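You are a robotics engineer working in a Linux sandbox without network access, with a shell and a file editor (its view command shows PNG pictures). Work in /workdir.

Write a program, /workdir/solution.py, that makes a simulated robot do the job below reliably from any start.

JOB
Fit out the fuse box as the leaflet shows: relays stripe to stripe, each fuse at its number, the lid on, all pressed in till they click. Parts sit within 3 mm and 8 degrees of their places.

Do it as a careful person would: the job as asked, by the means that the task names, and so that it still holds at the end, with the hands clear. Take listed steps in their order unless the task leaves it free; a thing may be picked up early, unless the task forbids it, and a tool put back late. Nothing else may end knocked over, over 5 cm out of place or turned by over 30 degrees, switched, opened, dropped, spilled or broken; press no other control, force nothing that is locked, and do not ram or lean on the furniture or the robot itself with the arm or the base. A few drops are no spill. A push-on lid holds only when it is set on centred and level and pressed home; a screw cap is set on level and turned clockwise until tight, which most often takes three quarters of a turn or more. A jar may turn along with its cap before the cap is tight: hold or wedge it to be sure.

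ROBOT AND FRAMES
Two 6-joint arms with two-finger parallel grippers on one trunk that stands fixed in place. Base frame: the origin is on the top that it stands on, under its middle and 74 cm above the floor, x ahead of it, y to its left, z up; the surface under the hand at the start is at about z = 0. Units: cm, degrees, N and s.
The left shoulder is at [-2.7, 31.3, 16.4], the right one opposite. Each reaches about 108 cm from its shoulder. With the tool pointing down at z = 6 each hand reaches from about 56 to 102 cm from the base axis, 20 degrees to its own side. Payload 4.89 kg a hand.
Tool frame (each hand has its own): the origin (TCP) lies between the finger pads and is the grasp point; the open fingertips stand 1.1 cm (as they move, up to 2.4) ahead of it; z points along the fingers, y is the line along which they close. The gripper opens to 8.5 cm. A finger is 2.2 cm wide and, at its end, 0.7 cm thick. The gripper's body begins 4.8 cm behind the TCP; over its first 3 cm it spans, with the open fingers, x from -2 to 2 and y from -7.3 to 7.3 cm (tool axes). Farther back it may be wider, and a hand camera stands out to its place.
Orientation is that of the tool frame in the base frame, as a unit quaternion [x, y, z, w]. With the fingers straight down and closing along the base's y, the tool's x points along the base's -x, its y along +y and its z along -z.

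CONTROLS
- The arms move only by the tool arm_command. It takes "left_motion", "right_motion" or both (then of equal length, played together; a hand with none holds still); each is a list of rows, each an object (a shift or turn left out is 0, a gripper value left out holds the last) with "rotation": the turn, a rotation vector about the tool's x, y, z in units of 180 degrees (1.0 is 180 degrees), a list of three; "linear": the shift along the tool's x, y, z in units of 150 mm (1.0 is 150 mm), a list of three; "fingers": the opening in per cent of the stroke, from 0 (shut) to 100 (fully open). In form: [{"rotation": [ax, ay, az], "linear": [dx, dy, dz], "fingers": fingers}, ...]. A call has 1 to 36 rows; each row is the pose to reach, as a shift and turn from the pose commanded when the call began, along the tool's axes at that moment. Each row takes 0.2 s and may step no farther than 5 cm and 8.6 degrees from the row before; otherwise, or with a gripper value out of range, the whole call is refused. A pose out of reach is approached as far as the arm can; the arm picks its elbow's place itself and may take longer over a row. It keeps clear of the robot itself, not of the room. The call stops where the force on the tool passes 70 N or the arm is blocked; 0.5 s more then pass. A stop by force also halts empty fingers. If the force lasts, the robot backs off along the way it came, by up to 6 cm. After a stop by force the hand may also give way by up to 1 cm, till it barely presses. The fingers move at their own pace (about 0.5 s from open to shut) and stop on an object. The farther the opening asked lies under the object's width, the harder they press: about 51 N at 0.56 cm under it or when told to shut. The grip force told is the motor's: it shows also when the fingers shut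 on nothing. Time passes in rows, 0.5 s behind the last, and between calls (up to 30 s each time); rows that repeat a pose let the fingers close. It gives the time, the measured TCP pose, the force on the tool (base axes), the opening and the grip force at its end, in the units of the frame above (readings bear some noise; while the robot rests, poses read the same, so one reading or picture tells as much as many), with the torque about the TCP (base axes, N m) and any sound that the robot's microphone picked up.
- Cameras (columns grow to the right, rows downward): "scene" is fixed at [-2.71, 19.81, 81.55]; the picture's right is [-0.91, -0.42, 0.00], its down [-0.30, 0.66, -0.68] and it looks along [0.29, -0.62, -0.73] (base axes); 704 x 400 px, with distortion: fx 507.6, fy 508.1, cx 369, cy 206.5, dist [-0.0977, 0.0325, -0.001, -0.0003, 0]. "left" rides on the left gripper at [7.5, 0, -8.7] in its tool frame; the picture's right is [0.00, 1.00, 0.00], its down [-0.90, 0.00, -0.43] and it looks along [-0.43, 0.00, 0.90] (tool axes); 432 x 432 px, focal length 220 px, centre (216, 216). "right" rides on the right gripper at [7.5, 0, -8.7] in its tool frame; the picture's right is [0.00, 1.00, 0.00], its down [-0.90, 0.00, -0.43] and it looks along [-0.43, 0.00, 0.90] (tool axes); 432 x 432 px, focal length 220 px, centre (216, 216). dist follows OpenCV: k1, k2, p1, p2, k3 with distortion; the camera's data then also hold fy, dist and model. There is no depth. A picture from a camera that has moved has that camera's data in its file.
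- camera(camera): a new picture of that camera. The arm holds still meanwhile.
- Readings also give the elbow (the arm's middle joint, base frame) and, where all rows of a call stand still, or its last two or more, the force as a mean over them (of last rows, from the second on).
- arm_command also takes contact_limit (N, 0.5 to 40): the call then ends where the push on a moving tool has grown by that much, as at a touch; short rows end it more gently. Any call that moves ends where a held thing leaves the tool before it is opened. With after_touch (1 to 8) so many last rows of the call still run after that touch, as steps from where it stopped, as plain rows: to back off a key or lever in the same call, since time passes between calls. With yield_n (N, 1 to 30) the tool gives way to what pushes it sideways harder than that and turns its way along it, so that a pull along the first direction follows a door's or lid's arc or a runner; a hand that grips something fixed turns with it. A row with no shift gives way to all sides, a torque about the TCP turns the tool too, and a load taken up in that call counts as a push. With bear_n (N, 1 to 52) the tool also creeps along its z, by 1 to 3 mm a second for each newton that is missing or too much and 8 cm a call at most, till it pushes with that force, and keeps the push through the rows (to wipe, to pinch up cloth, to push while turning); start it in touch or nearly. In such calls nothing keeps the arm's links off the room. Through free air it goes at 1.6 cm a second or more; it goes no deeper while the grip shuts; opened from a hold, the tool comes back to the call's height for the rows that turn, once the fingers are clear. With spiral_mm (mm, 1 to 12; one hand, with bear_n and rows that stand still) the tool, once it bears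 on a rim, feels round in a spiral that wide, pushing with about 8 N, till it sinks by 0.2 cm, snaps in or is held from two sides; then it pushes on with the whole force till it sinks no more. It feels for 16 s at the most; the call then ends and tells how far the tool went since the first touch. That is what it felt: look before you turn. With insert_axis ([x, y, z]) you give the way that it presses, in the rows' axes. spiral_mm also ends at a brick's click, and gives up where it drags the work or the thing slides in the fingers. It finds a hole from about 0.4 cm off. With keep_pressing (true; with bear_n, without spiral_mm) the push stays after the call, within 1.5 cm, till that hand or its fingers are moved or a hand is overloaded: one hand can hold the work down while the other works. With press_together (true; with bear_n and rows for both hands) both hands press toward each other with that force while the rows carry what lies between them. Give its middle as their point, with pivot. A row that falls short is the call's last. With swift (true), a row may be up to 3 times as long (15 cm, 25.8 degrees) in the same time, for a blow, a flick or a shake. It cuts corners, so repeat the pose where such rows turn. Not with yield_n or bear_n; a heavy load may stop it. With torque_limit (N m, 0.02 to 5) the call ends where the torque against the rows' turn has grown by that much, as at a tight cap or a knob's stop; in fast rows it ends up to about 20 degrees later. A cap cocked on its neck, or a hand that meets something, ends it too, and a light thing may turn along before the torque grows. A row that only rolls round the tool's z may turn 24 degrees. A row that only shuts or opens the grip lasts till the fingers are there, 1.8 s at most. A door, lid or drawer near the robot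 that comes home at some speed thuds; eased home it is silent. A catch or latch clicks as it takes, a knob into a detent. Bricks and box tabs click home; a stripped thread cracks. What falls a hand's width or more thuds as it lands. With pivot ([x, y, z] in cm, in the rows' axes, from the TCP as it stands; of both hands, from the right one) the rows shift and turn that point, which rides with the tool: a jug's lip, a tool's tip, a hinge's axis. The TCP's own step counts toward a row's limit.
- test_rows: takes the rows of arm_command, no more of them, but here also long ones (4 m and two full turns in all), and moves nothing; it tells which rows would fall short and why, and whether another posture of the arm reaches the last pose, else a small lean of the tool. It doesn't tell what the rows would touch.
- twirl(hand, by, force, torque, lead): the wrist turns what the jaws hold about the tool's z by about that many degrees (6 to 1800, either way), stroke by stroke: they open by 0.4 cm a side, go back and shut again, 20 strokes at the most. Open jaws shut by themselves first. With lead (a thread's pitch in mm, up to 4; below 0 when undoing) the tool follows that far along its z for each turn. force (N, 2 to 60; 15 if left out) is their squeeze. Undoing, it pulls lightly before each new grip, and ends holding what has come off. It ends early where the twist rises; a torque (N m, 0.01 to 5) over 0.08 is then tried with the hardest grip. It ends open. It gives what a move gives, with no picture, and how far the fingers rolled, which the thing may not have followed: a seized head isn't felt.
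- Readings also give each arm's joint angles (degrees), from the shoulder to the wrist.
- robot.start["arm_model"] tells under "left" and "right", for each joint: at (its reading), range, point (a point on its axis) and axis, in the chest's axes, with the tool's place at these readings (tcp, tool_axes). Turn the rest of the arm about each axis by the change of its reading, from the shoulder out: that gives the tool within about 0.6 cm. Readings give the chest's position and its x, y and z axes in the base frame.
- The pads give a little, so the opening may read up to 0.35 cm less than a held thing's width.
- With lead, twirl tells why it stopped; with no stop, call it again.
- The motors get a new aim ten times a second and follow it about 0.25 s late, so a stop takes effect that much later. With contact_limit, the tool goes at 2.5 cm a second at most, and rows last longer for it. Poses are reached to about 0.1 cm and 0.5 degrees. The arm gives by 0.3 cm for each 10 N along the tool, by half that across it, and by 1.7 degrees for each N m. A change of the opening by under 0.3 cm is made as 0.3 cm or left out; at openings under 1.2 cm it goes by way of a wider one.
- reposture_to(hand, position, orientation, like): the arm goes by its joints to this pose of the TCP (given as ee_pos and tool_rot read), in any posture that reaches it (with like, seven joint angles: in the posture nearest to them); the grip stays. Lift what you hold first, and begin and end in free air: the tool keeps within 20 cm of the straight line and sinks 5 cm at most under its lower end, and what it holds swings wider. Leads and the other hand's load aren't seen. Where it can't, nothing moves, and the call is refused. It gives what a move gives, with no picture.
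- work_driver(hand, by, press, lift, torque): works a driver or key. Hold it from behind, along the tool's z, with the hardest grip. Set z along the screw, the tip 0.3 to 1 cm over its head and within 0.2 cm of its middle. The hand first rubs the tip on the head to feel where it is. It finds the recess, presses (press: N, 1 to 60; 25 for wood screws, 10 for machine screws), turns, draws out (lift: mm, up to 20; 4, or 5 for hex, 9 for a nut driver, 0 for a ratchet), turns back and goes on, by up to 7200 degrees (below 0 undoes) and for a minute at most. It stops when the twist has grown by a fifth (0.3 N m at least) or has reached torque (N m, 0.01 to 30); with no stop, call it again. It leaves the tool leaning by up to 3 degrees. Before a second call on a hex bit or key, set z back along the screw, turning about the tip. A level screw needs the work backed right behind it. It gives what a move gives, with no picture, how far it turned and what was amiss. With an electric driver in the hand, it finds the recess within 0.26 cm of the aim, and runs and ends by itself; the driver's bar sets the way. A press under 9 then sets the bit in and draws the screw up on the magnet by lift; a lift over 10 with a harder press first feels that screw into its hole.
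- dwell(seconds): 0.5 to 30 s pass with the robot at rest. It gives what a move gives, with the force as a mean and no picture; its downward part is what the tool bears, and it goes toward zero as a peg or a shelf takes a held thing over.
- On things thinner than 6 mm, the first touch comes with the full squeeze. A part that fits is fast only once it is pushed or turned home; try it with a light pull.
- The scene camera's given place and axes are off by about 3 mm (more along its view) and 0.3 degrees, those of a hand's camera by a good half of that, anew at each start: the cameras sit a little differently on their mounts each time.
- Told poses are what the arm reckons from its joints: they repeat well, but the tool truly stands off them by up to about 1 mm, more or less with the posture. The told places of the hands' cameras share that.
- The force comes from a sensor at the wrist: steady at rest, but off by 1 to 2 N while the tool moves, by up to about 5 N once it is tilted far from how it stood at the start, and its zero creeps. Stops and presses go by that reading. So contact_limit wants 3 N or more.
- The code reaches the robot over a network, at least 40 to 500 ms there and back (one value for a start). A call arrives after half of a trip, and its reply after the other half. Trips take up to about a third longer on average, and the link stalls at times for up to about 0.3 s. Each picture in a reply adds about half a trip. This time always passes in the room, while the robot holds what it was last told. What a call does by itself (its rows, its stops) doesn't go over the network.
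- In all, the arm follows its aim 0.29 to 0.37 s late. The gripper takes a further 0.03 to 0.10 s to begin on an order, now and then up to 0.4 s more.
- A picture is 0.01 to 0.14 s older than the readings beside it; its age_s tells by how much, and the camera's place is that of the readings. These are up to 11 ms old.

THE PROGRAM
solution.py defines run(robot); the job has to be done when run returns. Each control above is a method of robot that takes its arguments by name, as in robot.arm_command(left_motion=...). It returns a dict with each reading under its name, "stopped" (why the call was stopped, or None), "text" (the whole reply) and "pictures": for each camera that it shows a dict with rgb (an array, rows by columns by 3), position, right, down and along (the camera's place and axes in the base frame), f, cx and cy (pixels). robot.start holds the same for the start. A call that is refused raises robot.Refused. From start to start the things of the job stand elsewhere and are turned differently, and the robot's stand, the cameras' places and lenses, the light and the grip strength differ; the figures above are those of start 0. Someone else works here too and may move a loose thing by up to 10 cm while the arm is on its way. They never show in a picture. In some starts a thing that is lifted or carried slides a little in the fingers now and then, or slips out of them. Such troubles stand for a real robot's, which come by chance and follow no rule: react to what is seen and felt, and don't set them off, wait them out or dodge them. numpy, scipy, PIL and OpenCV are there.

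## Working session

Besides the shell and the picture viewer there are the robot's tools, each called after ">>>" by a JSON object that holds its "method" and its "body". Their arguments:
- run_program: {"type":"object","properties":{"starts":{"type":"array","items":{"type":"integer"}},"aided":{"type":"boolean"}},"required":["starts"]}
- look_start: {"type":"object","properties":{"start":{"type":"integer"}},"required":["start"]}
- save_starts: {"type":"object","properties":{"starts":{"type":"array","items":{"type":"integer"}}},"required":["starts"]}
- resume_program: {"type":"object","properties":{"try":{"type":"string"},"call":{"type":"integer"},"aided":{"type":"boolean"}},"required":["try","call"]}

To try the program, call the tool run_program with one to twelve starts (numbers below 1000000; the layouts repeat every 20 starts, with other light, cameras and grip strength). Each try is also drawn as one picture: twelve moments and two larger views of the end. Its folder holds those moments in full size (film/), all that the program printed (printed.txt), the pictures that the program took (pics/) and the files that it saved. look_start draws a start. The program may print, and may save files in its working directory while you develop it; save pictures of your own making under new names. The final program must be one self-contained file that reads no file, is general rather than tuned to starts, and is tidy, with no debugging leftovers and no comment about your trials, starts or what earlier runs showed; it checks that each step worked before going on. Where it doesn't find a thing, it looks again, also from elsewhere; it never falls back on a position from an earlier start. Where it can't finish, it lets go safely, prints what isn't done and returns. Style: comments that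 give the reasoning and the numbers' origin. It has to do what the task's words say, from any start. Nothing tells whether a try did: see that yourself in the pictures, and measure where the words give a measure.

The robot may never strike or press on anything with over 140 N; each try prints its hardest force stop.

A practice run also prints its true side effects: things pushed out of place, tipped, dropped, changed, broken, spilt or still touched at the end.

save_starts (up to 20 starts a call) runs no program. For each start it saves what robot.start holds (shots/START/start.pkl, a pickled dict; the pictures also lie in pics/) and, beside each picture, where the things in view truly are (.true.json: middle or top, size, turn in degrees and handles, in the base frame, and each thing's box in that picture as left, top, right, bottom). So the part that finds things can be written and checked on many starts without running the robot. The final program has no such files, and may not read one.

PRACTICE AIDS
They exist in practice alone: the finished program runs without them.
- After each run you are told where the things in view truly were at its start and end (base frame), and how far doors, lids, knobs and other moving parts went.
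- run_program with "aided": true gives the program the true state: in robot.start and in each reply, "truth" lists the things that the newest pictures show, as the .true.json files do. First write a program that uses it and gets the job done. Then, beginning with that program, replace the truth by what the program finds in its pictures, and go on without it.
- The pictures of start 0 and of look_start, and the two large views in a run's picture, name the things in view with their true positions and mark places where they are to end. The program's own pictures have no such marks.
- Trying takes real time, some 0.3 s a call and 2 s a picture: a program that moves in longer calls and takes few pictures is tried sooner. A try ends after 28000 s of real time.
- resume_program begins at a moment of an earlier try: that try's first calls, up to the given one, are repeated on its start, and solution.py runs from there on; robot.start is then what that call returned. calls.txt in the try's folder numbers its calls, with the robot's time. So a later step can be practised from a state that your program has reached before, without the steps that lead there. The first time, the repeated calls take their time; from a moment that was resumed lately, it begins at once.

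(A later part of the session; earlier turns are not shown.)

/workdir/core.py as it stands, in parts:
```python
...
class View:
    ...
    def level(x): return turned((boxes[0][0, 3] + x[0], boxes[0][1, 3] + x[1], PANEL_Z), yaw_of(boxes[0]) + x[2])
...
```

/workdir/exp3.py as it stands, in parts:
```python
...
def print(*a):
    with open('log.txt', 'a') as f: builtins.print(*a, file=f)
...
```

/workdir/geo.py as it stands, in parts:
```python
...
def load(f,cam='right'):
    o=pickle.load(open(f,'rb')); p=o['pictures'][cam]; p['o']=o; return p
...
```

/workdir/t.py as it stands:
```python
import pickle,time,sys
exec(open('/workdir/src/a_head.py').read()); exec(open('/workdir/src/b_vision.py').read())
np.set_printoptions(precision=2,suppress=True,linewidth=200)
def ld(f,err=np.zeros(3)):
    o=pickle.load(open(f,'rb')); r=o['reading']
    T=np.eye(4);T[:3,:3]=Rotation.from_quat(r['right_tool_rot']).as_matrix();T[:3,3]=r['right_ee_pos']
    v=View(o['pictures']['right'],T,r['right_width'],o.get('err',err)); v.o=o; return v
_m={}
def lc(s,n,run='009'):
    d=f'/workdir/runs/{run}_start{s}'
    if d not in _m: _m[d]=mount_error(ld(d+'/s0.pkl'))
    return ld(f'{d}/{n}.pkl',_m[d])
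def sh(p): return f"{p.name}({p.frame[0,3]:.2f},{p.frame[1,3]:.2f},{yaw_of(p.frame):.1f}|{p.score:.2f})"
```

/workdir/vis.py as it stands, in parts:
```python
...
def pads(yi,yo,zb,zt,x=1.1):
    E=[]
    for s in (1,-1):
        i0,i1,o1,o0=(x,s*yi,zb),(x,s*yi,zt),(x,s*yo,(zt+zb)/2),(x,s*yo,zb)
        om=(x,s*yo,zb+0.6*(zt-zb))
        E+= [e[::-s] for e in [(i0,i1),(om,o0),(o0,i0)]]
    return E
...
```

View /tmp/m.png

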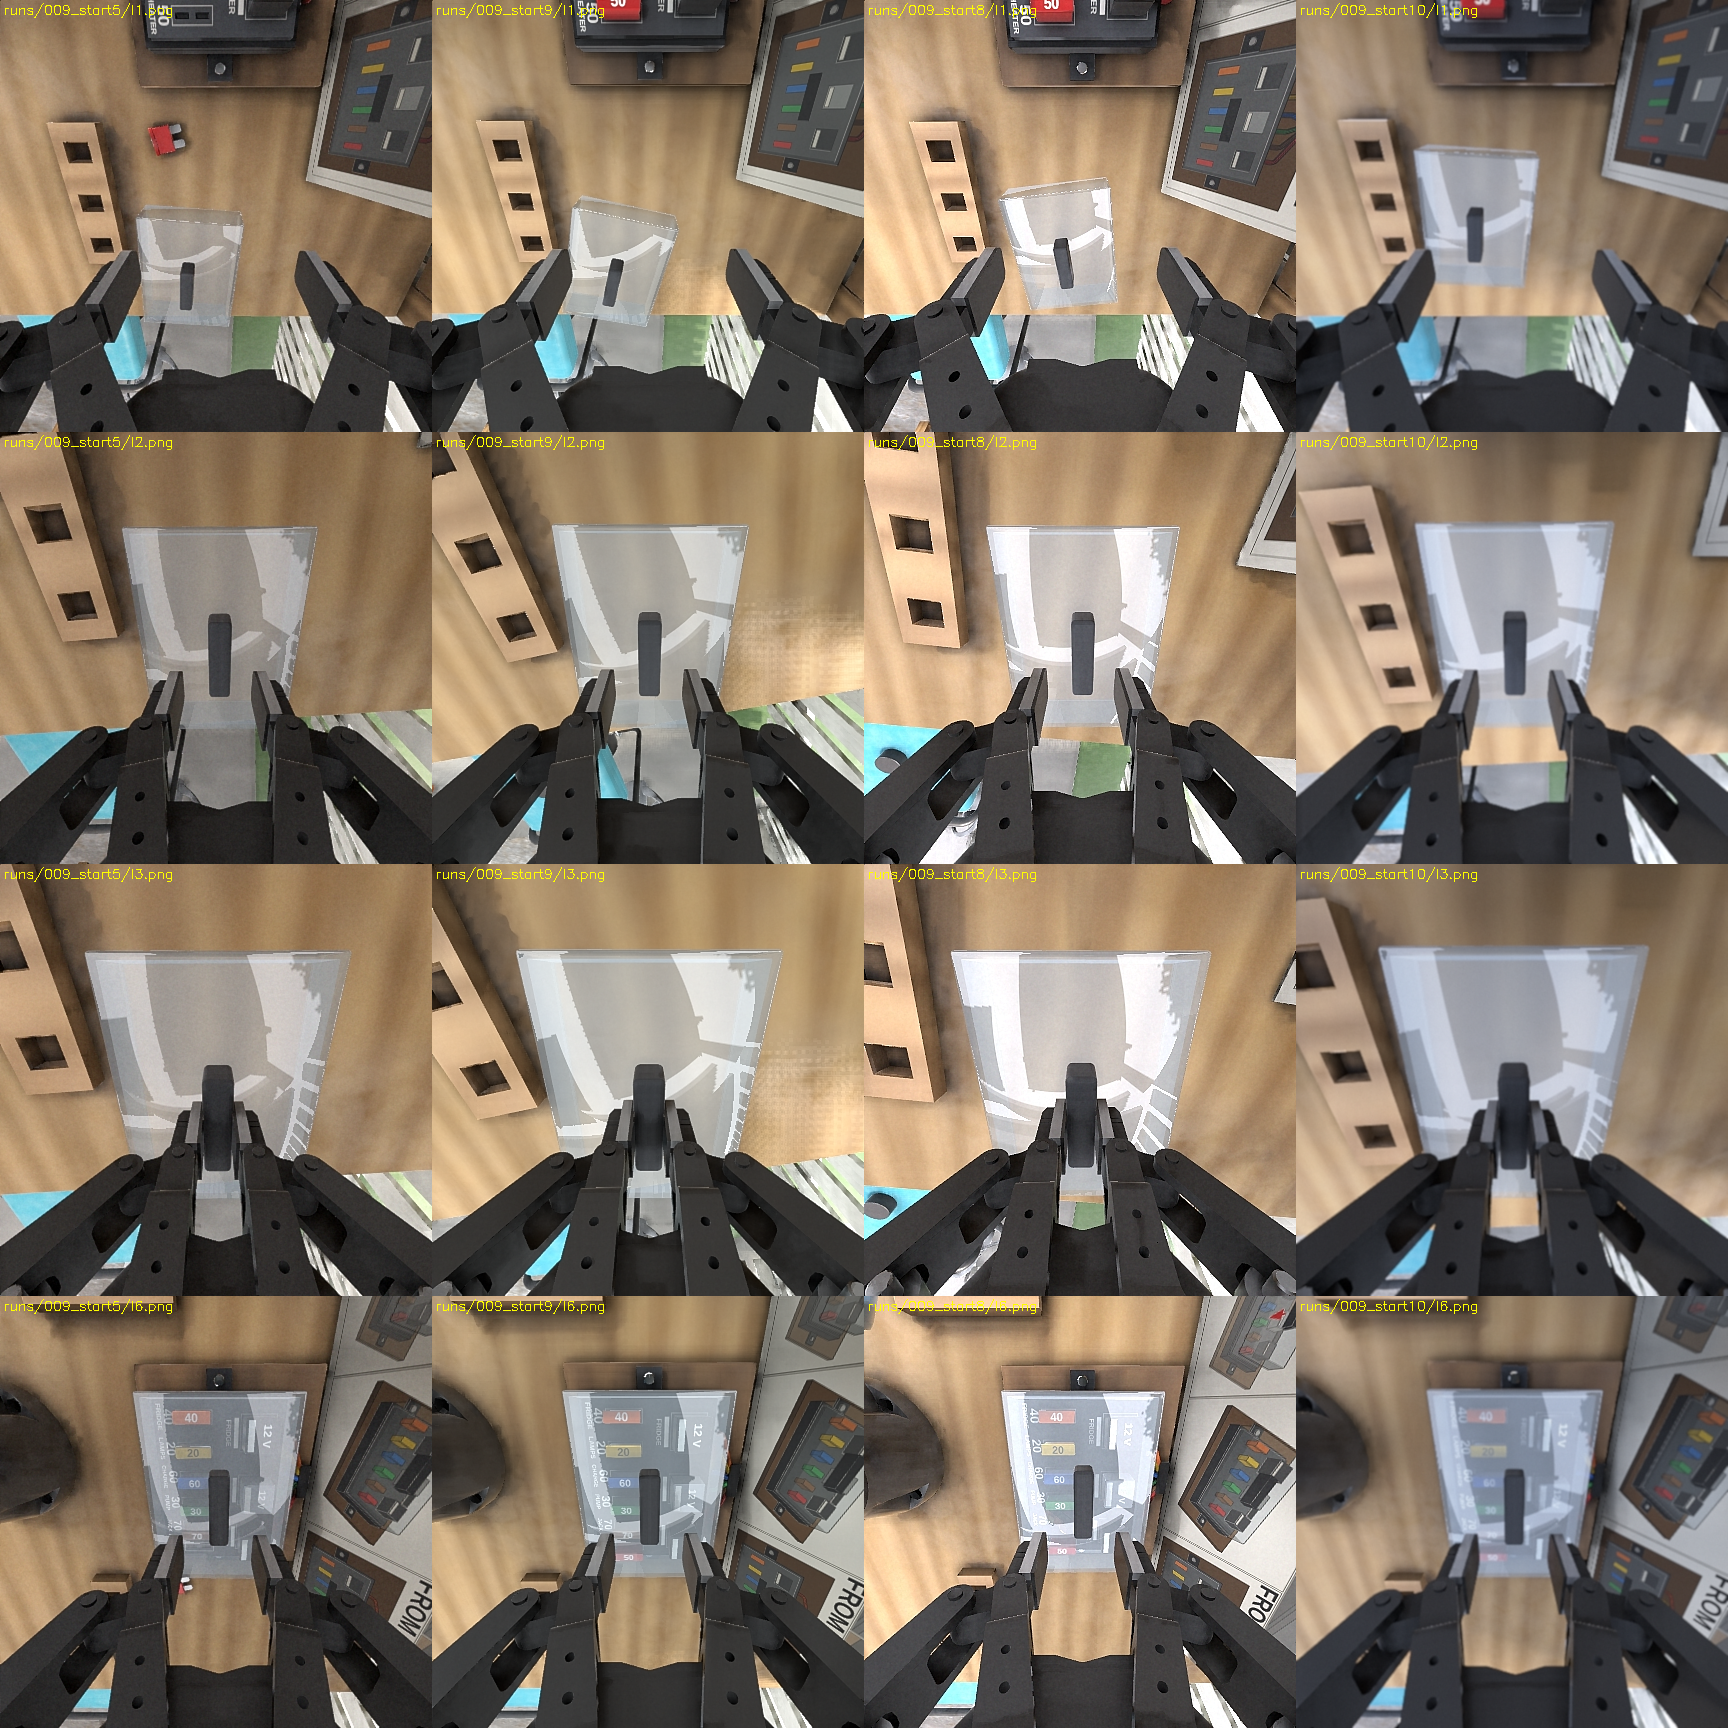

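```bash
cd /workdir && python3 - <<'E'
import pickle
o=pickle.load(open('shots/0/start.pkl','rb'))
print(o.keys()); m=o['arm_model']['right']; print(type(m), str(m)[:900])
E
cat > src/a_head.py <<'E'
"""Fit out the fuse box: three relays, six fuses, then the lid, each pressed in till it clicks.

The right arm does it all and sees with its hand camera. Lengths are in cm, angles in degrees and
forces in N. Poses are 4 x 4 matrices in the base frame.
"""
from dataclasses import dataclass
from itertools import product

import cv2
import numpy as np
from scipy.optimize import linear_sum_assignment
from scipy.spatial.transform import Rotation


# ---------------------------------------------------------------------------------------- the kit
# These are the kit's own sizes. Where its things stand is found in the pictures.

@dataclass(frozen=True)
class Kind:
    """A kind of part. Its frame lies in the middle of its top, z up; the fingers close along y."""
    length: float    # of the top, along x
    width: float     # of the top, along y
    flank: float     # height of the body under that top
    height: float    # from the top down to the tips of the blades, or to the lid's rim
    stored: float    # the top's height over the table as it waits to be fitted
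    seated: float    # the top's height over the panel when it has clicked home
    pinch: float     # how far under the top the pads take it
    gap: float       # opening of the fingers that passes round it, yet between its neighbours
    margin: float    # rim of background that is matched along with it in a picture


RELAY = Kind(length=2.8, width=2.8, flank=2.7, height=3.7, stored=4.4, seated=2.7, pinch=1.0, gap=4.1, margin=0.6)
FUSE = Kind(length=3.0, width=1.0, flank=2.3, height=3.4, stored=4.0, seated=2.3, pinch=0.8, gap=2.0, margin=0.45)
# The lid is clear, so its dark handle stands for it.
LID = Kind(length=5.8, width=1.55, flank=2.3, height=6.5, stored=6.5, seated=5.8, pinch=0.7, gap=4.5, margin=1.0)

# The box's frame lies in the middle of its panel; x runs from the row of fuses to the row of relays.
PANEL_HEIGHT = 4.3
PANEL_HALF = (5.8, 8.2)
RELAY_PLACES = [(3.55, 5.4 * (1 - k)) for k in range(3)]
FUSE_PLACES = [(-2.15, 2.7 * (2.5 - k)) for k in range(6)]
NUMBER_X = -4.38    # where each slot's number is printed

# The leaflet: relays first, the grey one in the middle, then the fuses, each row from the left.
RELAY_ORDER = ["black relay", "grey relay", "black relay"]
# The colour code of blade fuses as hues: yellow, green, orange, red, blue and brown.
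FUSE_HUES = {"20": 54, "30": 139, "40": 22, "50": -1, "60": 215, "70": 23}
# The printed characters as pen strokes on a grid from 0 to 8: pairs of right and up.
STROKES = {"0": "48 17 04 11 40 71 84 77 48", "1": "16 58 50", "2": "06 28 68 86 64 00 80",
           "3": "07 38 77 75 34 83 71 40 01", "4": "60 68 02 82", "5": "78 18 04 45 84 81 40 01",
           "6": "77 48 17 03 11 40 81 84 45 03", "7": "08 88 43 30", "V": "08 40 88"}


@dataclass(eq=False)
class Part:
    """A part as it was seen, or as it is to sit in the box."""
    name: str
    kind: Kind
    frame: np.ndarray
    score: float = 0.0


class Unfinished(Exception):
    """A step can't be done; the text says why."""


# ----------------------------------------------------------------------------------------- frames

def pose(p=(0, 0, 0), rotvec=(0, 0, 0)):
    T = np.eye(4)
    T[:3, :3] = Rotation.from_rotvec(rotvec, degrees=True).as_matrix()
    T[:3, 3] = p
    return T


def turned(p, yaw):
    return pose(p, (0, 0, yaw))


def tool_pose(p, yaw=0.0, lean=0.0):
    """Fingers down and closing along y, the wrist leaning towards +x by lean, all turned by yaw."""
    return turned(p, yaw) @ pose(rotvec=(0, 180 + lean, 0))


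def lifted(T, dz):
    return pose((0, 0, dz)) @ T


def at_level(T, z):
    return lifted(T, z - T[2, 3])


def inv(T):
    return np.linalg.inv(T)


def apply(T, points):
    return np.asarray(points, float) @ T[:3, :3].T + T[:3, 3]


def rotvec_of(T):
    return Rotation.from_matrix(T[:3, :3]).as_rotvec(degrees=True)


def yaw_of(T):
    """The turn about the vertical, read from the y axis, which stays level when the tool leans."""
    return np.degrees(np.arctan2(-T[0, 1], T[1, 1]))


def wrapped(angle):
    return (angle + 180) % 360 - 180


def apart(A, B):
    """Level distance between two frames."""
    return np.linalg.norm(A[:2, 3] - B[:2, 3])


def ticks(half, step):
    return np.arange(-round(half / step), round(half / step) + 1) * step


def grid(half_x, half_y, step):
    return np.stack(np.broadcast_arrays(ticks(half_x, step)[:, None], ticks(half_y, step), 0.0), -1)


E
cat > src/b_vision.py <<'E'
# --------------------------------------------------------------------------------------- pictures

class View:
    """A picture of the hand camera, with the pose of the tool and the opening of the fingers."""

    def __init__(self, picture, tool, opening, mount_error):
        self.rgb = cv2.GaussianBlur(picture["rgb"].astype(np.float32), (0, 0), 0.6)
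        self.tool, self.opening = tool, opening
        self.axes = np.array([picture[k] for k in ("right", "down", "along")], float).T
        self.position = picture["position"] - tool[:3, :3] @ mount_error
        self.f = picture["f"]
        self.centre = np.array([picture["cx"], picture["cy"]]) - 0.5

    def project(self, points):
        p = (points - self.position) @ self.axes
        return self.centre + self.f * p[..., :2] / np.maximum(p[..., 2:], 1e-3)

    def shows(self, points):
        """Whether points lie in the picture and clear of the gripper, which begins at row 235."""
        col, row = np.moveaxis(self.project(points), -1, 0)
        off_middle = abs(col - self.centre[0])
        between = off_middle < self.f * self.opening / 2 / 12    # the fingertips are 12 cm away
        return (off_middle < 205) & (row > 10) & (row < np.where(between, 330, 235))

    def middle(self, z):
        """A level frame at height z, in the middle of the picture's free part (row 150)."""
        ray = self.axes @ (0, (150 - self.centre[1]) / self.f, 1)
        return pose(self.position + ray * (z - self.position[2]) / ray[2])

    def plan(self, frame, half_x, half_y, step):
        """The xy plane of a frame as seen from above: rows run along x, columns along y."""
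        q = self.project(apply(frame, grid(half_x, half_y, step))).astype(np.float32)
        return cv2.remap(self.rgb, q, None, cv2.INTER_LINEAR, borderMode=cv2.BORDER_REPLICATE)

    def colour(self, frame, x, y, half_x, half_y):
        return np.median(self.plan(frame @ pose((x, y, 0)), half_x, half_y, 0.05), (0, 1))


def mount_error(view):
    """How far the camera's told place is off, in tool axes, judged by the fully open finger pads.

    The told place errs by about as much as a slot forgives. Each pad shows a light side face at
    x = 1.1, from 4.37 to 4.88 off the middle and back to z = -2.6. Three of its edges border on
    the dark gripper, so the background doesn't matter. None if an edge isn't there.
    """
    edges = []
    for side in (1, -1):
        line = [(1.1, side * y, z) for y, z in ((4.88, -0.6), (4.88, -2.6), (4.37, -2.6), (4.37, 0.8))][::-side]
        edges += [np.linspace(a, b, 12)[1:-1] for a, b in zip(line, line[1:])]
    slopes = [cv2.Sobel(view.rgb.mean(2), cv2.CV_32F, *order) / 8 for order in ((1, 0), (0, 1))]
    error = np.zeros(3)
    for reach, step in ((0.72, 0.06), (0.06, 0.02), (0.02, 0.005)):    # a pixel is about 0.04 cm there
        trials = error + np.array(list(product(ticks(reach, step), repeat=3)))
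        q = view.project(apply(view.tool, np.array(edges) + trials[:, None, None]))
        run = q[:, :, -1] - q[:, :, 0]
        flat = q.reshape(len(q), -1, 2).astype(np.float32)
        dx, dy = (cv2.remap(s, flat, None, cv2.INTER_LINEAR).reshape(q.shape[:3]).mean(2) for s in slopes)
        across = np.maximum(dx * run[..., 1] - dy * run[..., 0], 0) / np.linalg.norm(run, axis=-1)
        best = np.sqrt(across).sum(1).argmax()    # the root keeps one strong edge from outvoting the rest
        error = trials[best]
    return error if across[best].min() > 2 else None


# ------------------------------------------------------------------------------- matching patterns

def lettering(text, height, x=0.0, y=0.0, yaw=0.0):
    """Pen lines, each with its width, of bold text centred on (x, y). At yaw 0 it reads along +x."""
    pen, pitch = 0.2 * height, 0.78 * height
    lines = []
    for k, character in enumerate(text):
        unit = np.array([(int(a), int(b), 4) for a, b in STROKES[character].split()]) / 8 - 0.5
        line = unit * (0.68 * height - pen, height - pen, 0) + ((k - (len(text) - 1) / 2) * pitch, 0, 0)
        lines.append((apply(turned((x, y, 0), yaw), line)[:, :2], pen))
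    return lines


def rectangle(length, width, x=0.0, y=0.0):
    """A rectangle as a closed line."""
    return np.array([(-1, -1), (-1, 1), (1, 1), (1, -1), (-1, -1)]) * (length / 2, width / 2) + (x, y)


def paint(half, step, lines=(), shapes=(), blur=0.07):
    """Draw pen lines and the convex hulls of shapes as View.plan would show them."""
    fine = 4
    points = grid(*half, step)
    canvas = np.zeros((len(points) * fine, points.shape[1] * fine), np.uint8)

    def pixels(p):
        return np.round((p - points[0, 0, :2]) / step * fine + fine // 2).astype(np.int32)[:, ::-1]

    for line, pen in lines:
        cv2.polylines(canvas, [pixels(line)], False, 1, max(1, round(pen / step * fine)))
    for shape in shapes:
        cv2.fillConvexPoly(canvas, cv2.convexHull(pixels(shape)), 1)
    blurred = cv2.GaussianBlur(canvas.astype(np.float32), (0, 0), blur / step * fine)
    return blurred[fine // 2::fine, fine // 2::fine]


def matches(view, around, reach, yaws, areas, step, count=1):
    """The best places of a pattern in the plane of a frame, within reach of it, as (score, frame).

    The pattern is a list of painted areas, each of a colour of its own. The score, from 0 to 1, is
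    the share of the picture's variance that they explain, so light and colour cast don't change
    it. Three grey levels of noise are added to that variance to keep blank patches out.
    """
    rows, cols = areas[0].shape
    basis, weights, _ = np.linalg.svd(np.array([(a - a.mean()).ravel() for a in areas]).T, full_matrices=False)
    units = (basis.T[weights > 0.01 * weights[0]] / np.sqrt(rows * cols)).astype(np.float32)
    points = grid(reach, reach, step)
    half = points[-1, -1, :2] + np.array([rows // 2, cols // 2]) * step
    found = []
    for yaw in yaws:
        frame = around @ turned((0, 0, 0), yaw)
        plan = view.plan(frame, *half, step)
        explained = sum(cv2.filter2D(plan, -1, unit.reshape(rows, cols)) ** 2 for unit in units)
        variance = cv2.blur(plan * plan, (cols, rows)) - cv2.blur(plan, (cols, rows)) ** 2
        score = (explained.sum(-1) / (variance + 3 ** 2).sum(-1))[rows // 2:-(rows // 2), cols // 2:-(cols // 2)]
        if count > 1:
            score *= view.shows(apply(frame, points))
        peaks = np.flatnonzero(score == cv2.dilate(score, np.ones((7, 7))))
        for peak in peaks[np.argsort(-score.flat[peaks])[:count]]:
            found.append((float(score.flat[peak]), frame @ pose(points.reshape(-1, 3)[peak])))
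    best = []
    for score, frame in sorted(found, key=lambda match: -match[0]):
        if len(best) < count and all(apart(frame, other) > 1.5 for _, other in best):
            best.append((score, frame))
    return best


# ------------------------------------------------------------------------------------ the empty box

def panel_marks(step, blur):
    """The panel's white outlines and stripes, and the dark holes of the fuses' slots."""
    half = (5.3, 7.7)
    outlines = [(rectangle(3.15, 1.15, *p), 0.1) for p in FUSE_PLACES]
    outlines += [(rectangle(3.15, 3.15, *p), 0.1) for p in RELAY_PLACES]
    outlines += [line for _, y in FUSE_PLACES for line in lettering("60", 0.86, NUMBER_X, y, -90)]
    stripes = [rectangle(0.46, 2.66, x - 1.94, y) for x, y in RELAY_PLACES]
    holes = [rectangle(1.05, 0.38, x + side, y) for x, y in FUSE_PLACES for side in (-0.8, 0.8)]
    return [paint(half, step, outlines, stripes, blur), paint(half, step, shapes=holes, blur=blur)]


def box_at(view, frame):
    """The frame of the box whose panel lies about at frame, or None. Its size tells its level."""
    for step, reach, yaws, levels in ((0.1, 0.8, ticks(3, 1), ticks(0.9, 0.3)),
                                      (0.04, 0.16, ticks(0.5, 0.25), ticks(0.16, 0.08))):
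        marks = panel_marks(step, 0.07)
        score, frame = max((matches(view, lifted(frame, dz), reach, yaws, marks, step)[0] for dz in levels),
                           key=lambda match: match[0])
    print("box", round(score, 2), frame[:3, 3].round(2), round(yaw_of(frame), 2))
    return frame if score > 0.3 else None


def find_box(view):
    rough = matches(view, view.middle(PANEL_HEIGHT), 20, np.arange(0, 360, 5), panel_marks(0.2, 0.15), 0.2, count=2)
    print("rough", [round(s, 2) for s, _ in rough])
    return box_at(view, rough[0][1])


def read_numbers(view, box):
    """The numbers at the six slots, from the left, or None if one of them isn't plain."""
    numbers = list(FUSE_HUES)
    prints = [[paint((0.5, 0.7), 0.04, lettering(number, 0.86, yaw=-90))] for number in numbers]
    scores = np.array([[matches(view, box @ pose((NUMBER_X, y, 0)), 0.12, [0], pattern, 0.04)[0][0]
                        for pattern in prints] for _, y in FUSE_PLACES])
    slots, best = linear_sum_assignment(-scores)    # each number is there once
    print("numbers", scores[slots, best].round(2), (scores[slots, best] - np.sort(scores, 1)[:, -2]).round(2))
    return [numbers[k] for k in best] if scores[slots, best].min() > 0.5 else None


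# ---------------------------------------------------------------------------------------- the parts

RELAY_TEXT_X, RELAY_STRIPE_X = 0.35, -0.9


def relay_text(x):
    return lettering("12", 0.65, x, 0.42, -90) + lettering("V", 0.7, x, -0.6, -90)


def ink(kind, name, half, step):
    """The print on a part's top: a fuse's number, or a relay's stripe and its "12 V"."""
    if kind is FUSE:
        return paint(half, step, lettering(name[-2:], 0.7))
    return paint(half, step, relay_text(RELAY_TEXT_X), [rectangle(0.56, 2.45, RELAY_STRIPE_X)])


def looks(kind, name, step, eye=None):
    """The areas of a part that differ in colour: its top, its print and, seen from eye, its flanks."""
    half = (kind.length / 2 + kind.margin, kind.width / 2 + kind.margin)
    top = rectangle(kind.length, kind.width)
    areas = [paint(half, step, shapes=[top])]
    if kind is not LID:
        areas.append(ink(kind, name, half, step))
    if eye is not None:
        foot = top + (eye[:2] - top) * kind.flank / (eye[2] + kind.flank)
        areas.append(paint(half, step, shapes=[np.vstack([top, foot])]))
    return areas


def read_print(view, kind, name, frame, turns):
    """How well a part's print fits near frame, turned by one of turns, and the frame that it gives."""
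    pattern = ink(kind, name, (kind.length / 2 - 0.2, kind.width / 2 - 0.15), 0.05)
    return matches(view, frame, 0.5, np.add.outer(turns, ticks(10, 5)).ravel(), [pattern], 0.05)[0]


def fit_looks(view, kind, name, frame):
    """Fit the whole look of a part, first roughly and then finely."""
    for step, reach, yaws in ((0.08, kind.margin, ticks(9, 3)), (0.03, 0.12, ticks(2, 1))):
        areas = looks(kind, name, step, apply(inv(frame), view.position))
        score, frame = matches(view, frame, reach, yaws, areas, step)[0]
    return Part(name, kind, frame, score)


def hue(rgb):
    return np.degrees(np.arctan2(np.sqrt(3) * (rgb[1] - rgb[2]), 2 * rgb[0] - rgb[1] - rgb[2]))


def saturation(rgb):
    return np.ptp(rgb) / (max(rgb) + 1)


def fuse_at(view, frame):
    """The fuse whose top lies about at frame, or None.

    Glare pales a colour but leaves its hue. That narrows it to one number, or for orange and brown
    to two. The print then has to fit: a real one scores 0.65 or more, the grain of wood about 0.5.
    """
    body = (view.colour(frame, 1.0, 0, 0.2, 0.2) + view.colour(frame, -1.0, 0, 0.2, 0.2)) / 2
    names = [f"fuse {number}" for number, colour in FUSE_HUES.items()
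             if saturation(body) > 0.2 and abs(wrapped(hue(body) - colour)) < 17]
    legible, frame, name = max(((*read_print(view, FUSE, name, frame, (0, 180)), name) for name in names),
                               key=lambda reading: reading[0], default=(0, frame, None))
    if legible < 0.57:
        return None
    fuse = fit_looks(view, FUSE, name, frame)
    return fuse if fuse.score > 0.45 else None


def relay_at(view, frame):
    """The relay whose top lies about at frame, or None.

    Any bright edge may pass for the stripe, so the text has to fit too. Bright light washes the
    grey relay's text out, but its outline then makes up for that. The black top is up to half as
    bright as the stripe, the grey one at least two thirds.
    """
    legible, frame = read_print(view, RELAY, "relay", frame, (0, 90, 180, 270))
    if legible < 0.2 or saturation(view.colour(frame, 1.0, 0, 0.15, 1.0)) > 0.35:
        return None
    relay = fit_looks(view, RELAY, "relay", frame)
    text = paint((0.6, 1.15), 0.05, relay_text(0))
    legible, _ = matches(view, relay.frame @ pose((RELAY_TEXT_X, 0, 0)), 0.15, [0], [text], 0.05)[0]
    body, stripe = (view.colour(relay.frame, x, 0, 0.15, 1.0).mean() for x in (1.0, RELAY_STRIPE_X))
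    relay.name = "black relay" if body < 0.6 * stripe else "grey relay"
    return relay if relay.score + legible > 1.1 else None


def lid_at(view, frame):
    """The lid whose handle lies about at frame, or None. The handle is darker than all round it."""
    lid = fit_looks(view, LID, "lid", frame)
    body = view.colour(lid.frame, 0, 0, 2.2, 0.5)
    ends = [(side * LID.length / 2, 0, 0) for side in (1, -1)]
    beside = [view.colour(lid.frame, x, y, 0.4, 0.4).mean() for x, y in ((4.4, 0), (-4.4, 0), (0, 2.3), (0, -2.3))]
    dark = min(beside) > 1.05 * body.mean() and np.median(beside) > 1.35 * body.mean() and saturation(body) < 0.33
    return lid if dark and lid.score > 0.5 and view.shows(apply(lid.frame, ends)).all() else None


PART_AT = {FUSE: fuse_at, RELAY: relay_at, LID: lid_at}


def find_parts(view, kind, around, reach):
    """All parts of a kind whose tops lie at the level of a frame and within reach of it, best first."""
    step = kind.margin / 3.2
    yaws = np.arange(0, 360 if kind is RELAY else 180, 15)
    rough = matches(view, around, reach, yaws, looks(kind, "00", step), step, count=12)
    parts = [PART_AT[kind](view, frame) for score, frame in rough if score > 0.35]
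    return sorted(filter(None, parts), key=lambda part: -part.score)


E
cat > /tmp/c.py <<'E'
exec(open('/workdir/t.py').read())
for s in range(2,14):
    t=time.time(); v=lc(s,'s1'); b=find_box(v); v=lc(s,'cal1'); b=box_at(v,b); print(s,read_numbers(v,b),round(time.time()-t,1))
    if s<5:
        for n in('s0','s2'): find_box(lc(s,n))
    o=[]
    names=RELAY_ORDER+['fuse '+n for n in '40 20 60 30 70 50'.split()]
    for pic in ('d','l0'):
        o=[]
        for i,(n,p) in enumerate(zip(names,RELAY_PLACES+FUSE_PLACES)):
            k=RELAY if i<3 else FUSE; F=b@pose((*p,k.seated))
            sc,G=read_print(lc(s,f'p{i}d' if pic=='d' else 'l0'),k,n,F,(0,) if i<3 else (0,180)); o.append([sc,*(G-F)[:2,3]])
        o=np.array(o); print('  ',pic,o[:,0],np.median(o[:,1:],0),abs(o[:,1:]-np.median(o[:,1:],0)).max(1))
E
python3 /tmp/c.py
```

```text
dict_keys(['stopped', 'text', 'clock', 'left_ee_pos', 'left_tool_rot', 'left_ft_force', 'left_torque', 'left_width', 'left_gripper_force', 'left_joint angles', 'left_elbow', 'right_ee_pos', 'right_tool_rot', 'right_ft_force', 'right_torque', 'right_width', 'right_gripper_force', 'right_joint angles', 'right_elbow', 'chest position', 'chest axes', 'pictures', 'arm_model'])
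<class 'dict'> {'at': [-73.46, -9.51, 0.0, 110.92, 101.41, 90.0, -73.44], 'range': [[-170.0, 170.0], [-95.0, 112.0], [0.0, 0.0], [2.0, 164.0], [-66.0, 273.0], [-170.0, 170.0], [-175.0, 175.0]], 'point': [[6.0, -42.0, 0.0], [19.23, -38.07, 0.0], [19.23, -38.07, 0.0], [4.67, -35.07, 41.92], [15.61, -71.91, 34.16], [27.79, -68.29, 34.16], [30.63, -77.87, 24.16]], 'axis': [[0.0, 0.0, 1.0], [0.9586, 0.2847, 0.0], [0.0, 0.0, 0.0], [0.9586, 0.2847, 0.0], [-0.9586, -0.2847, 0.0], [-0.2847, 0.9586, 0.0002], [0.0, 0.0002, -1.0]], 'slides': [False, False, False, False, False, False, False], 'tcp': [30.63, -77.87, 9.96], 'tool_axes': [[-1.0, 0.0002, 0.0], [0.0002, 1.0, 0.0002], [0.0, 0.0002, -1.0]]}
rough [0.53, 0.25]
box 0.63 [ 29.98 -45.08   4.22] 0.25
box 0.59 [ 29.98 -45.02   4.3 ] 0.25
numbers [0.82 0.86 0.84 0.83 0.89 0.88] [0.12 0.17 0.03 0.13 0.23 0.11]
2 ['40', '20', '60', '30', '70', '50'] 5.1
rough [0.19, 0.1]
box 0.21 [ 29.96 -50.28   4.  ] 0.25
rough [0.09, 0.09]
box 0.08 [ 15.68 -22.46   3.78] -179.75
   d [0.93 0.9  0.94 0.91 0.7  0.89 0.92 0.9  0.93] [-0.  0.] [0.05 0.05 0.05 0.05 0.05 0.   0.05 0.   0.  ]
   l0 [0.92 0.91 0.94 0.89 0.73 0.92 0.92 0.79 0.87] [ 0.2 -0.2] [0.05 0.05 0.05 0.05 0.   0.   0.   0.   0.05]
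rough [0.51, 0.24]
box 0.59 [ 29.94 -44.99   4.3 ] 0.25
box 0.55 [ 29.94 -45.03   4.38] 0.0
numbers [0.84 0.86 0.86 0.84 0.92 0.89] [0.14 0.19 0.04 0.1  0.23 0.14]
3 ['40', '20', '60', '30', '70', '50'] 5.3
rough [0.19, 0.14]
box 0.21 [ 29.95 -50.25   4.14] -0.0
rough [0.1, 0.09]
box 0.08 [ 15.77 -22.47   3.92] -179.5
   d [0.92 0.91 0.91 0.9  0.71 0.92 0.93 0.94 0.93] [0.   0.05] [0.05 0.05 0.05 0.   0.   0.   0.05 0.05 0.  ]
   l0 [0.92 0.9  0.93 0.9  0.7  0.92 0.93 0.92 0.89] [ 0.05 -0.15] [0.1  0.05 0.05 0.1  0.   0.   0.05 0.05 0.05]
rough [0.58, 0.29]
box 0.57 [ 29.95 -45.01   4.22] -0.0
box 0.55 [ 29.95 -44.97   4.3 ] -0.0
numbers [0.85 0.88 0.89 0.86 0.93 0.91] [0.14 0.16 0.03 0.09 0.22 0.07]
4 ['40', '20', '60', '30', '70', '50'] 5.4
rough [0.19, 0.13]
box 0.18 [ 29.94 -50.31   4.16] -0.25
rough [0.09, 0.09]
box 0.06 [  9.85 -20.76   5.36] -5.5
   d [0.93 0.91 0.93 0.9  0.73 0.94 0.93 0.95 0.94] [ 0.   -0.05] [0.05 0.05 0.05 0.   0.   0.05 0.05 0.   0.05]
   l0 [0.92 0.91 0.92 0.9  0.76 0.91 0.92 0.89 0.89] [ 0.2 -0.1] [0.1  0.1  0.1  0.02 0.   0.   0.   0.   0.  ]
rough [0.51, 0.26]
box 0.62 [ 30.12 -45.     4.3 ] -0.0
box 0.55 [ 30.06 -45.04   4.3 ] -0.25
numbers [0.8  0.81 0.8  0.8  0.87 0.84] [0.13 0.17 0.   0.11 0.21 0.14]
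5 ['40', '20', '60', '30', '70', '50'] 5.4
   d [0.92 0.88 0.92 0.91 0.54 0.9  0.91 0.93 0.24] [0.05 0.  ] [0.1  0.05 0.05 0.05 0.05 0.   0.05 0.   0.16]
   l0 [0.91 0.82 0.94 0.85 0.64 0.91 0.91 0.88 0.34] [0.1 0.2] [0.05 0.05 0.   0.05 0.05 0.05 0.05 0.1  0.7 ]
rough [0.56, 0.25]
box 0.6 [ 30.06 -45.01   4.38] -0.0
box 0.55 [ 30.06 -45.01   4.38] -0.0
numbers [0.83 0.87 0.83 0.84 0.9  0.88] [0.14 0.18 0.03 0.11 0.22 0.13]
6 ['40', '20', '60', '30', '70', '50'] 5.4
   d [0.92 0.91 0.91 0.91 0.55 0.91 0.92 0.88 0.92] [0. 0.] [0.1  0.05 0.1  0.   0.   0.05 0.   0.05 0.  ]
   l0 [0.9  0.75 0.91 0.87 0.72 0.91 0.92 0.73 0.88] [-0.05 -0.25] [0.1  0.05 0.05 0.05 0.   0.   0.   0.   0.  ]
rough [0.58, 0.25]
box 0.61 [ 30.06 -45.04   4.3 ] -0.0
box 0.55 [ 30.06 -45.     4.3 ] 0.25
numbers [0.82 0.84 0.89 0.85 0.91 0.85] [0.12 0.16 0.03 0.11 0.22 0.11]
7 ['40', '20', '60', '30', '70', '50'] 5.4
   d [0.91 0.89 0.93 0.91 0.79 0.93 0.93 0.91 0.94] [-0.05 -0.  ] [0.05 0.05 0.05 0.   0.05 0.05 0.05 0.05 0.  ]
   l0 [0.92 0.87 0.91 0.91 0.7  0.92 0.91 0.87 0.85] [-0.05  0.05] [0.05 0.05 0.05 0.05 0.   0.   0.   0.   0.05]
rough [0.43, 0.22]
box 0.62 [ 30.13 -45.04   4.3 ] -0.0
box 0.55 [ 30.09 -45.08   4.38] -0.0
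numbers [0.77 0.8  0.76 0.73 0.87 0.8 ] [0.13 0.19 0.   0.07 0.19 0.11]
8 ['40', '20', '60', '30', '70', '50'] 5.3
   d [0.9  0.86 0.93 0.88 0.64 0.86 0.87 0.26 0.87] [0.   0.05] [0.05 0.1  0.05 0.05 0.05 0.05 0.05 0.43 0.05]
   l0 [0.9  0.87 0.92 0.79 0.68 0.8  0.86 0.37 0.89] [-0.4   0.05] [0.05 0.05 0.05 0.   0.05 0.   0.05 0.89 0.  ]
rough [0.52, 0.26]
box 0.62 [ 30.01 -44.99   4.38] 0.25
box 0.56 [ 30.01 -45.03   4.38] 0.0
numbers [0.79 0.81 0.78 0.79 0.86 0.85] [0.14 0.18 0.   0.1  0.21 0.14]
9 ['40', '20', '60', '30', '70', '50'] 5.3
   d [0.93 0.89 0.93 0.9  0.67 0.9  0.91 0.88 0.92] [0. 0.] [0.05 0.05 0.05 0.05 0.05 0.05 0.   0.   0.  ]
   l0 [0.91 0.88 0.94 0.79 0.67 0.85 0.89 0.83 0.92] [-0.2  -0.05] [0.1  0.05 0.05 0.05 0.05 0.   0.05 0.   0.05]
rough [0.63, 0.31]
box 0.57 [ 29.96 -45.01   4.3 ] -0.0
box 0.55 [ 30.   -45.01   4.3 ] -0.0
numbers [0.86 0.89 0.91 0.88 0.92 0.92] [0.14 0.14 0.05 0.14 0.22 0.09]
10 ['40', '20', '60', '30', '70', '50'] 5.4
   d [0.92 0.94 0.93 0.89 0.75 0.94 0.93 0.93 0.92] [0. 0.] [0.05 0.05 0.05 0.   0.   0.   0.05 0.05 0.  ]
   l0 [0.94 0.9  0.91 0.89 0.7  0.93 0.9  0.88 0.85] [0.1 0.1] [0.1  0.05 0.05 0.05 0.   0.   0.   0.05 0.05]
rough [0.56, 0.29]
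box 0.59 [ 29.95 -44.97   4.3 ] -0.0
box 0.53 [ 29.95 -44.97   4.38] -0.0
numbers [0.76 0.78 0.76 0.77 0.82 0.79] [0.13 0.15 0.   0.11 0.19 0.12]
11 ['40', '20', '60', '30', '70', '50'] 5.5
   d [0.9  0.87 0.88 0.86 0.58 0.86 0.84 0.82 0.86] [0. 0.] [0.05 0.05 0.05 0.05 0.   0.05 0.05 0.   0.  ]
   l0 [0.89 0.88 0.91 0.8  0.59 0.83 0.88 0.87 0.89] [-0.15  0.1 ] [0.05 0.05 0.05 0.05 0.   0.   0.   0.05 0.05]
rough [0.63, 0.33]
box 0.63 [ 29.98 -45.1    4.3 ] -0.0
box 0.58 [ 29.98 -45.04   4.3 ] -0.0
numbers [0.84 0.87 0.86 0.82 0.9  0.87] [0.15 0.18 0.01 0.11 0.21 0.12]
12 ['40', '20', '60', '30', '70', '50'] 5.7
   d [0.93 0.89 0.93 0.9  0.7  0.91 0.92 0.92 0.94] [-0.05  0.  ] [0.   0.05 0.   0.05 0.05 0.   0.05 0.05 0.05]
   l0 [0.91 0.9  0.94 0.91 0.7  0.92 0.9  0.92 0.89] [ 0.05 -0.25] [0.05 0.05 0.05 0.   0.   0.05 0.05 0.05 0.02]
rough [0.52, 0.25]
box 0.61 [ 29.95 -44.98   4.22] -0.0
box 0.56 [ 29.99 -44.98   4.22] -0.0
numbers [0.83 0.88 0.87 0.83 0.92 0.89] [0.12 0.17 0.01 0.12 0.23 0.12]
13 ['40', '20', '60', '30', '70', '50'] 5.4
   d [0.91 0.92 0.94 0.9  0.71 0.93 0.94 0.94 0.93] [0.05 0.  ] [0.1  0.05 0.05 0.05 0.05 0.05 0.   0.   0.  ]
   l0 [0.92 0.91 0.93 0.89 0.75 0.94 0.94 0.9  0.91] [0.05 0.2 ] [0.05 0.   0.1  0.05 0.   0.05 0.05 0.05 0.  ]
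```

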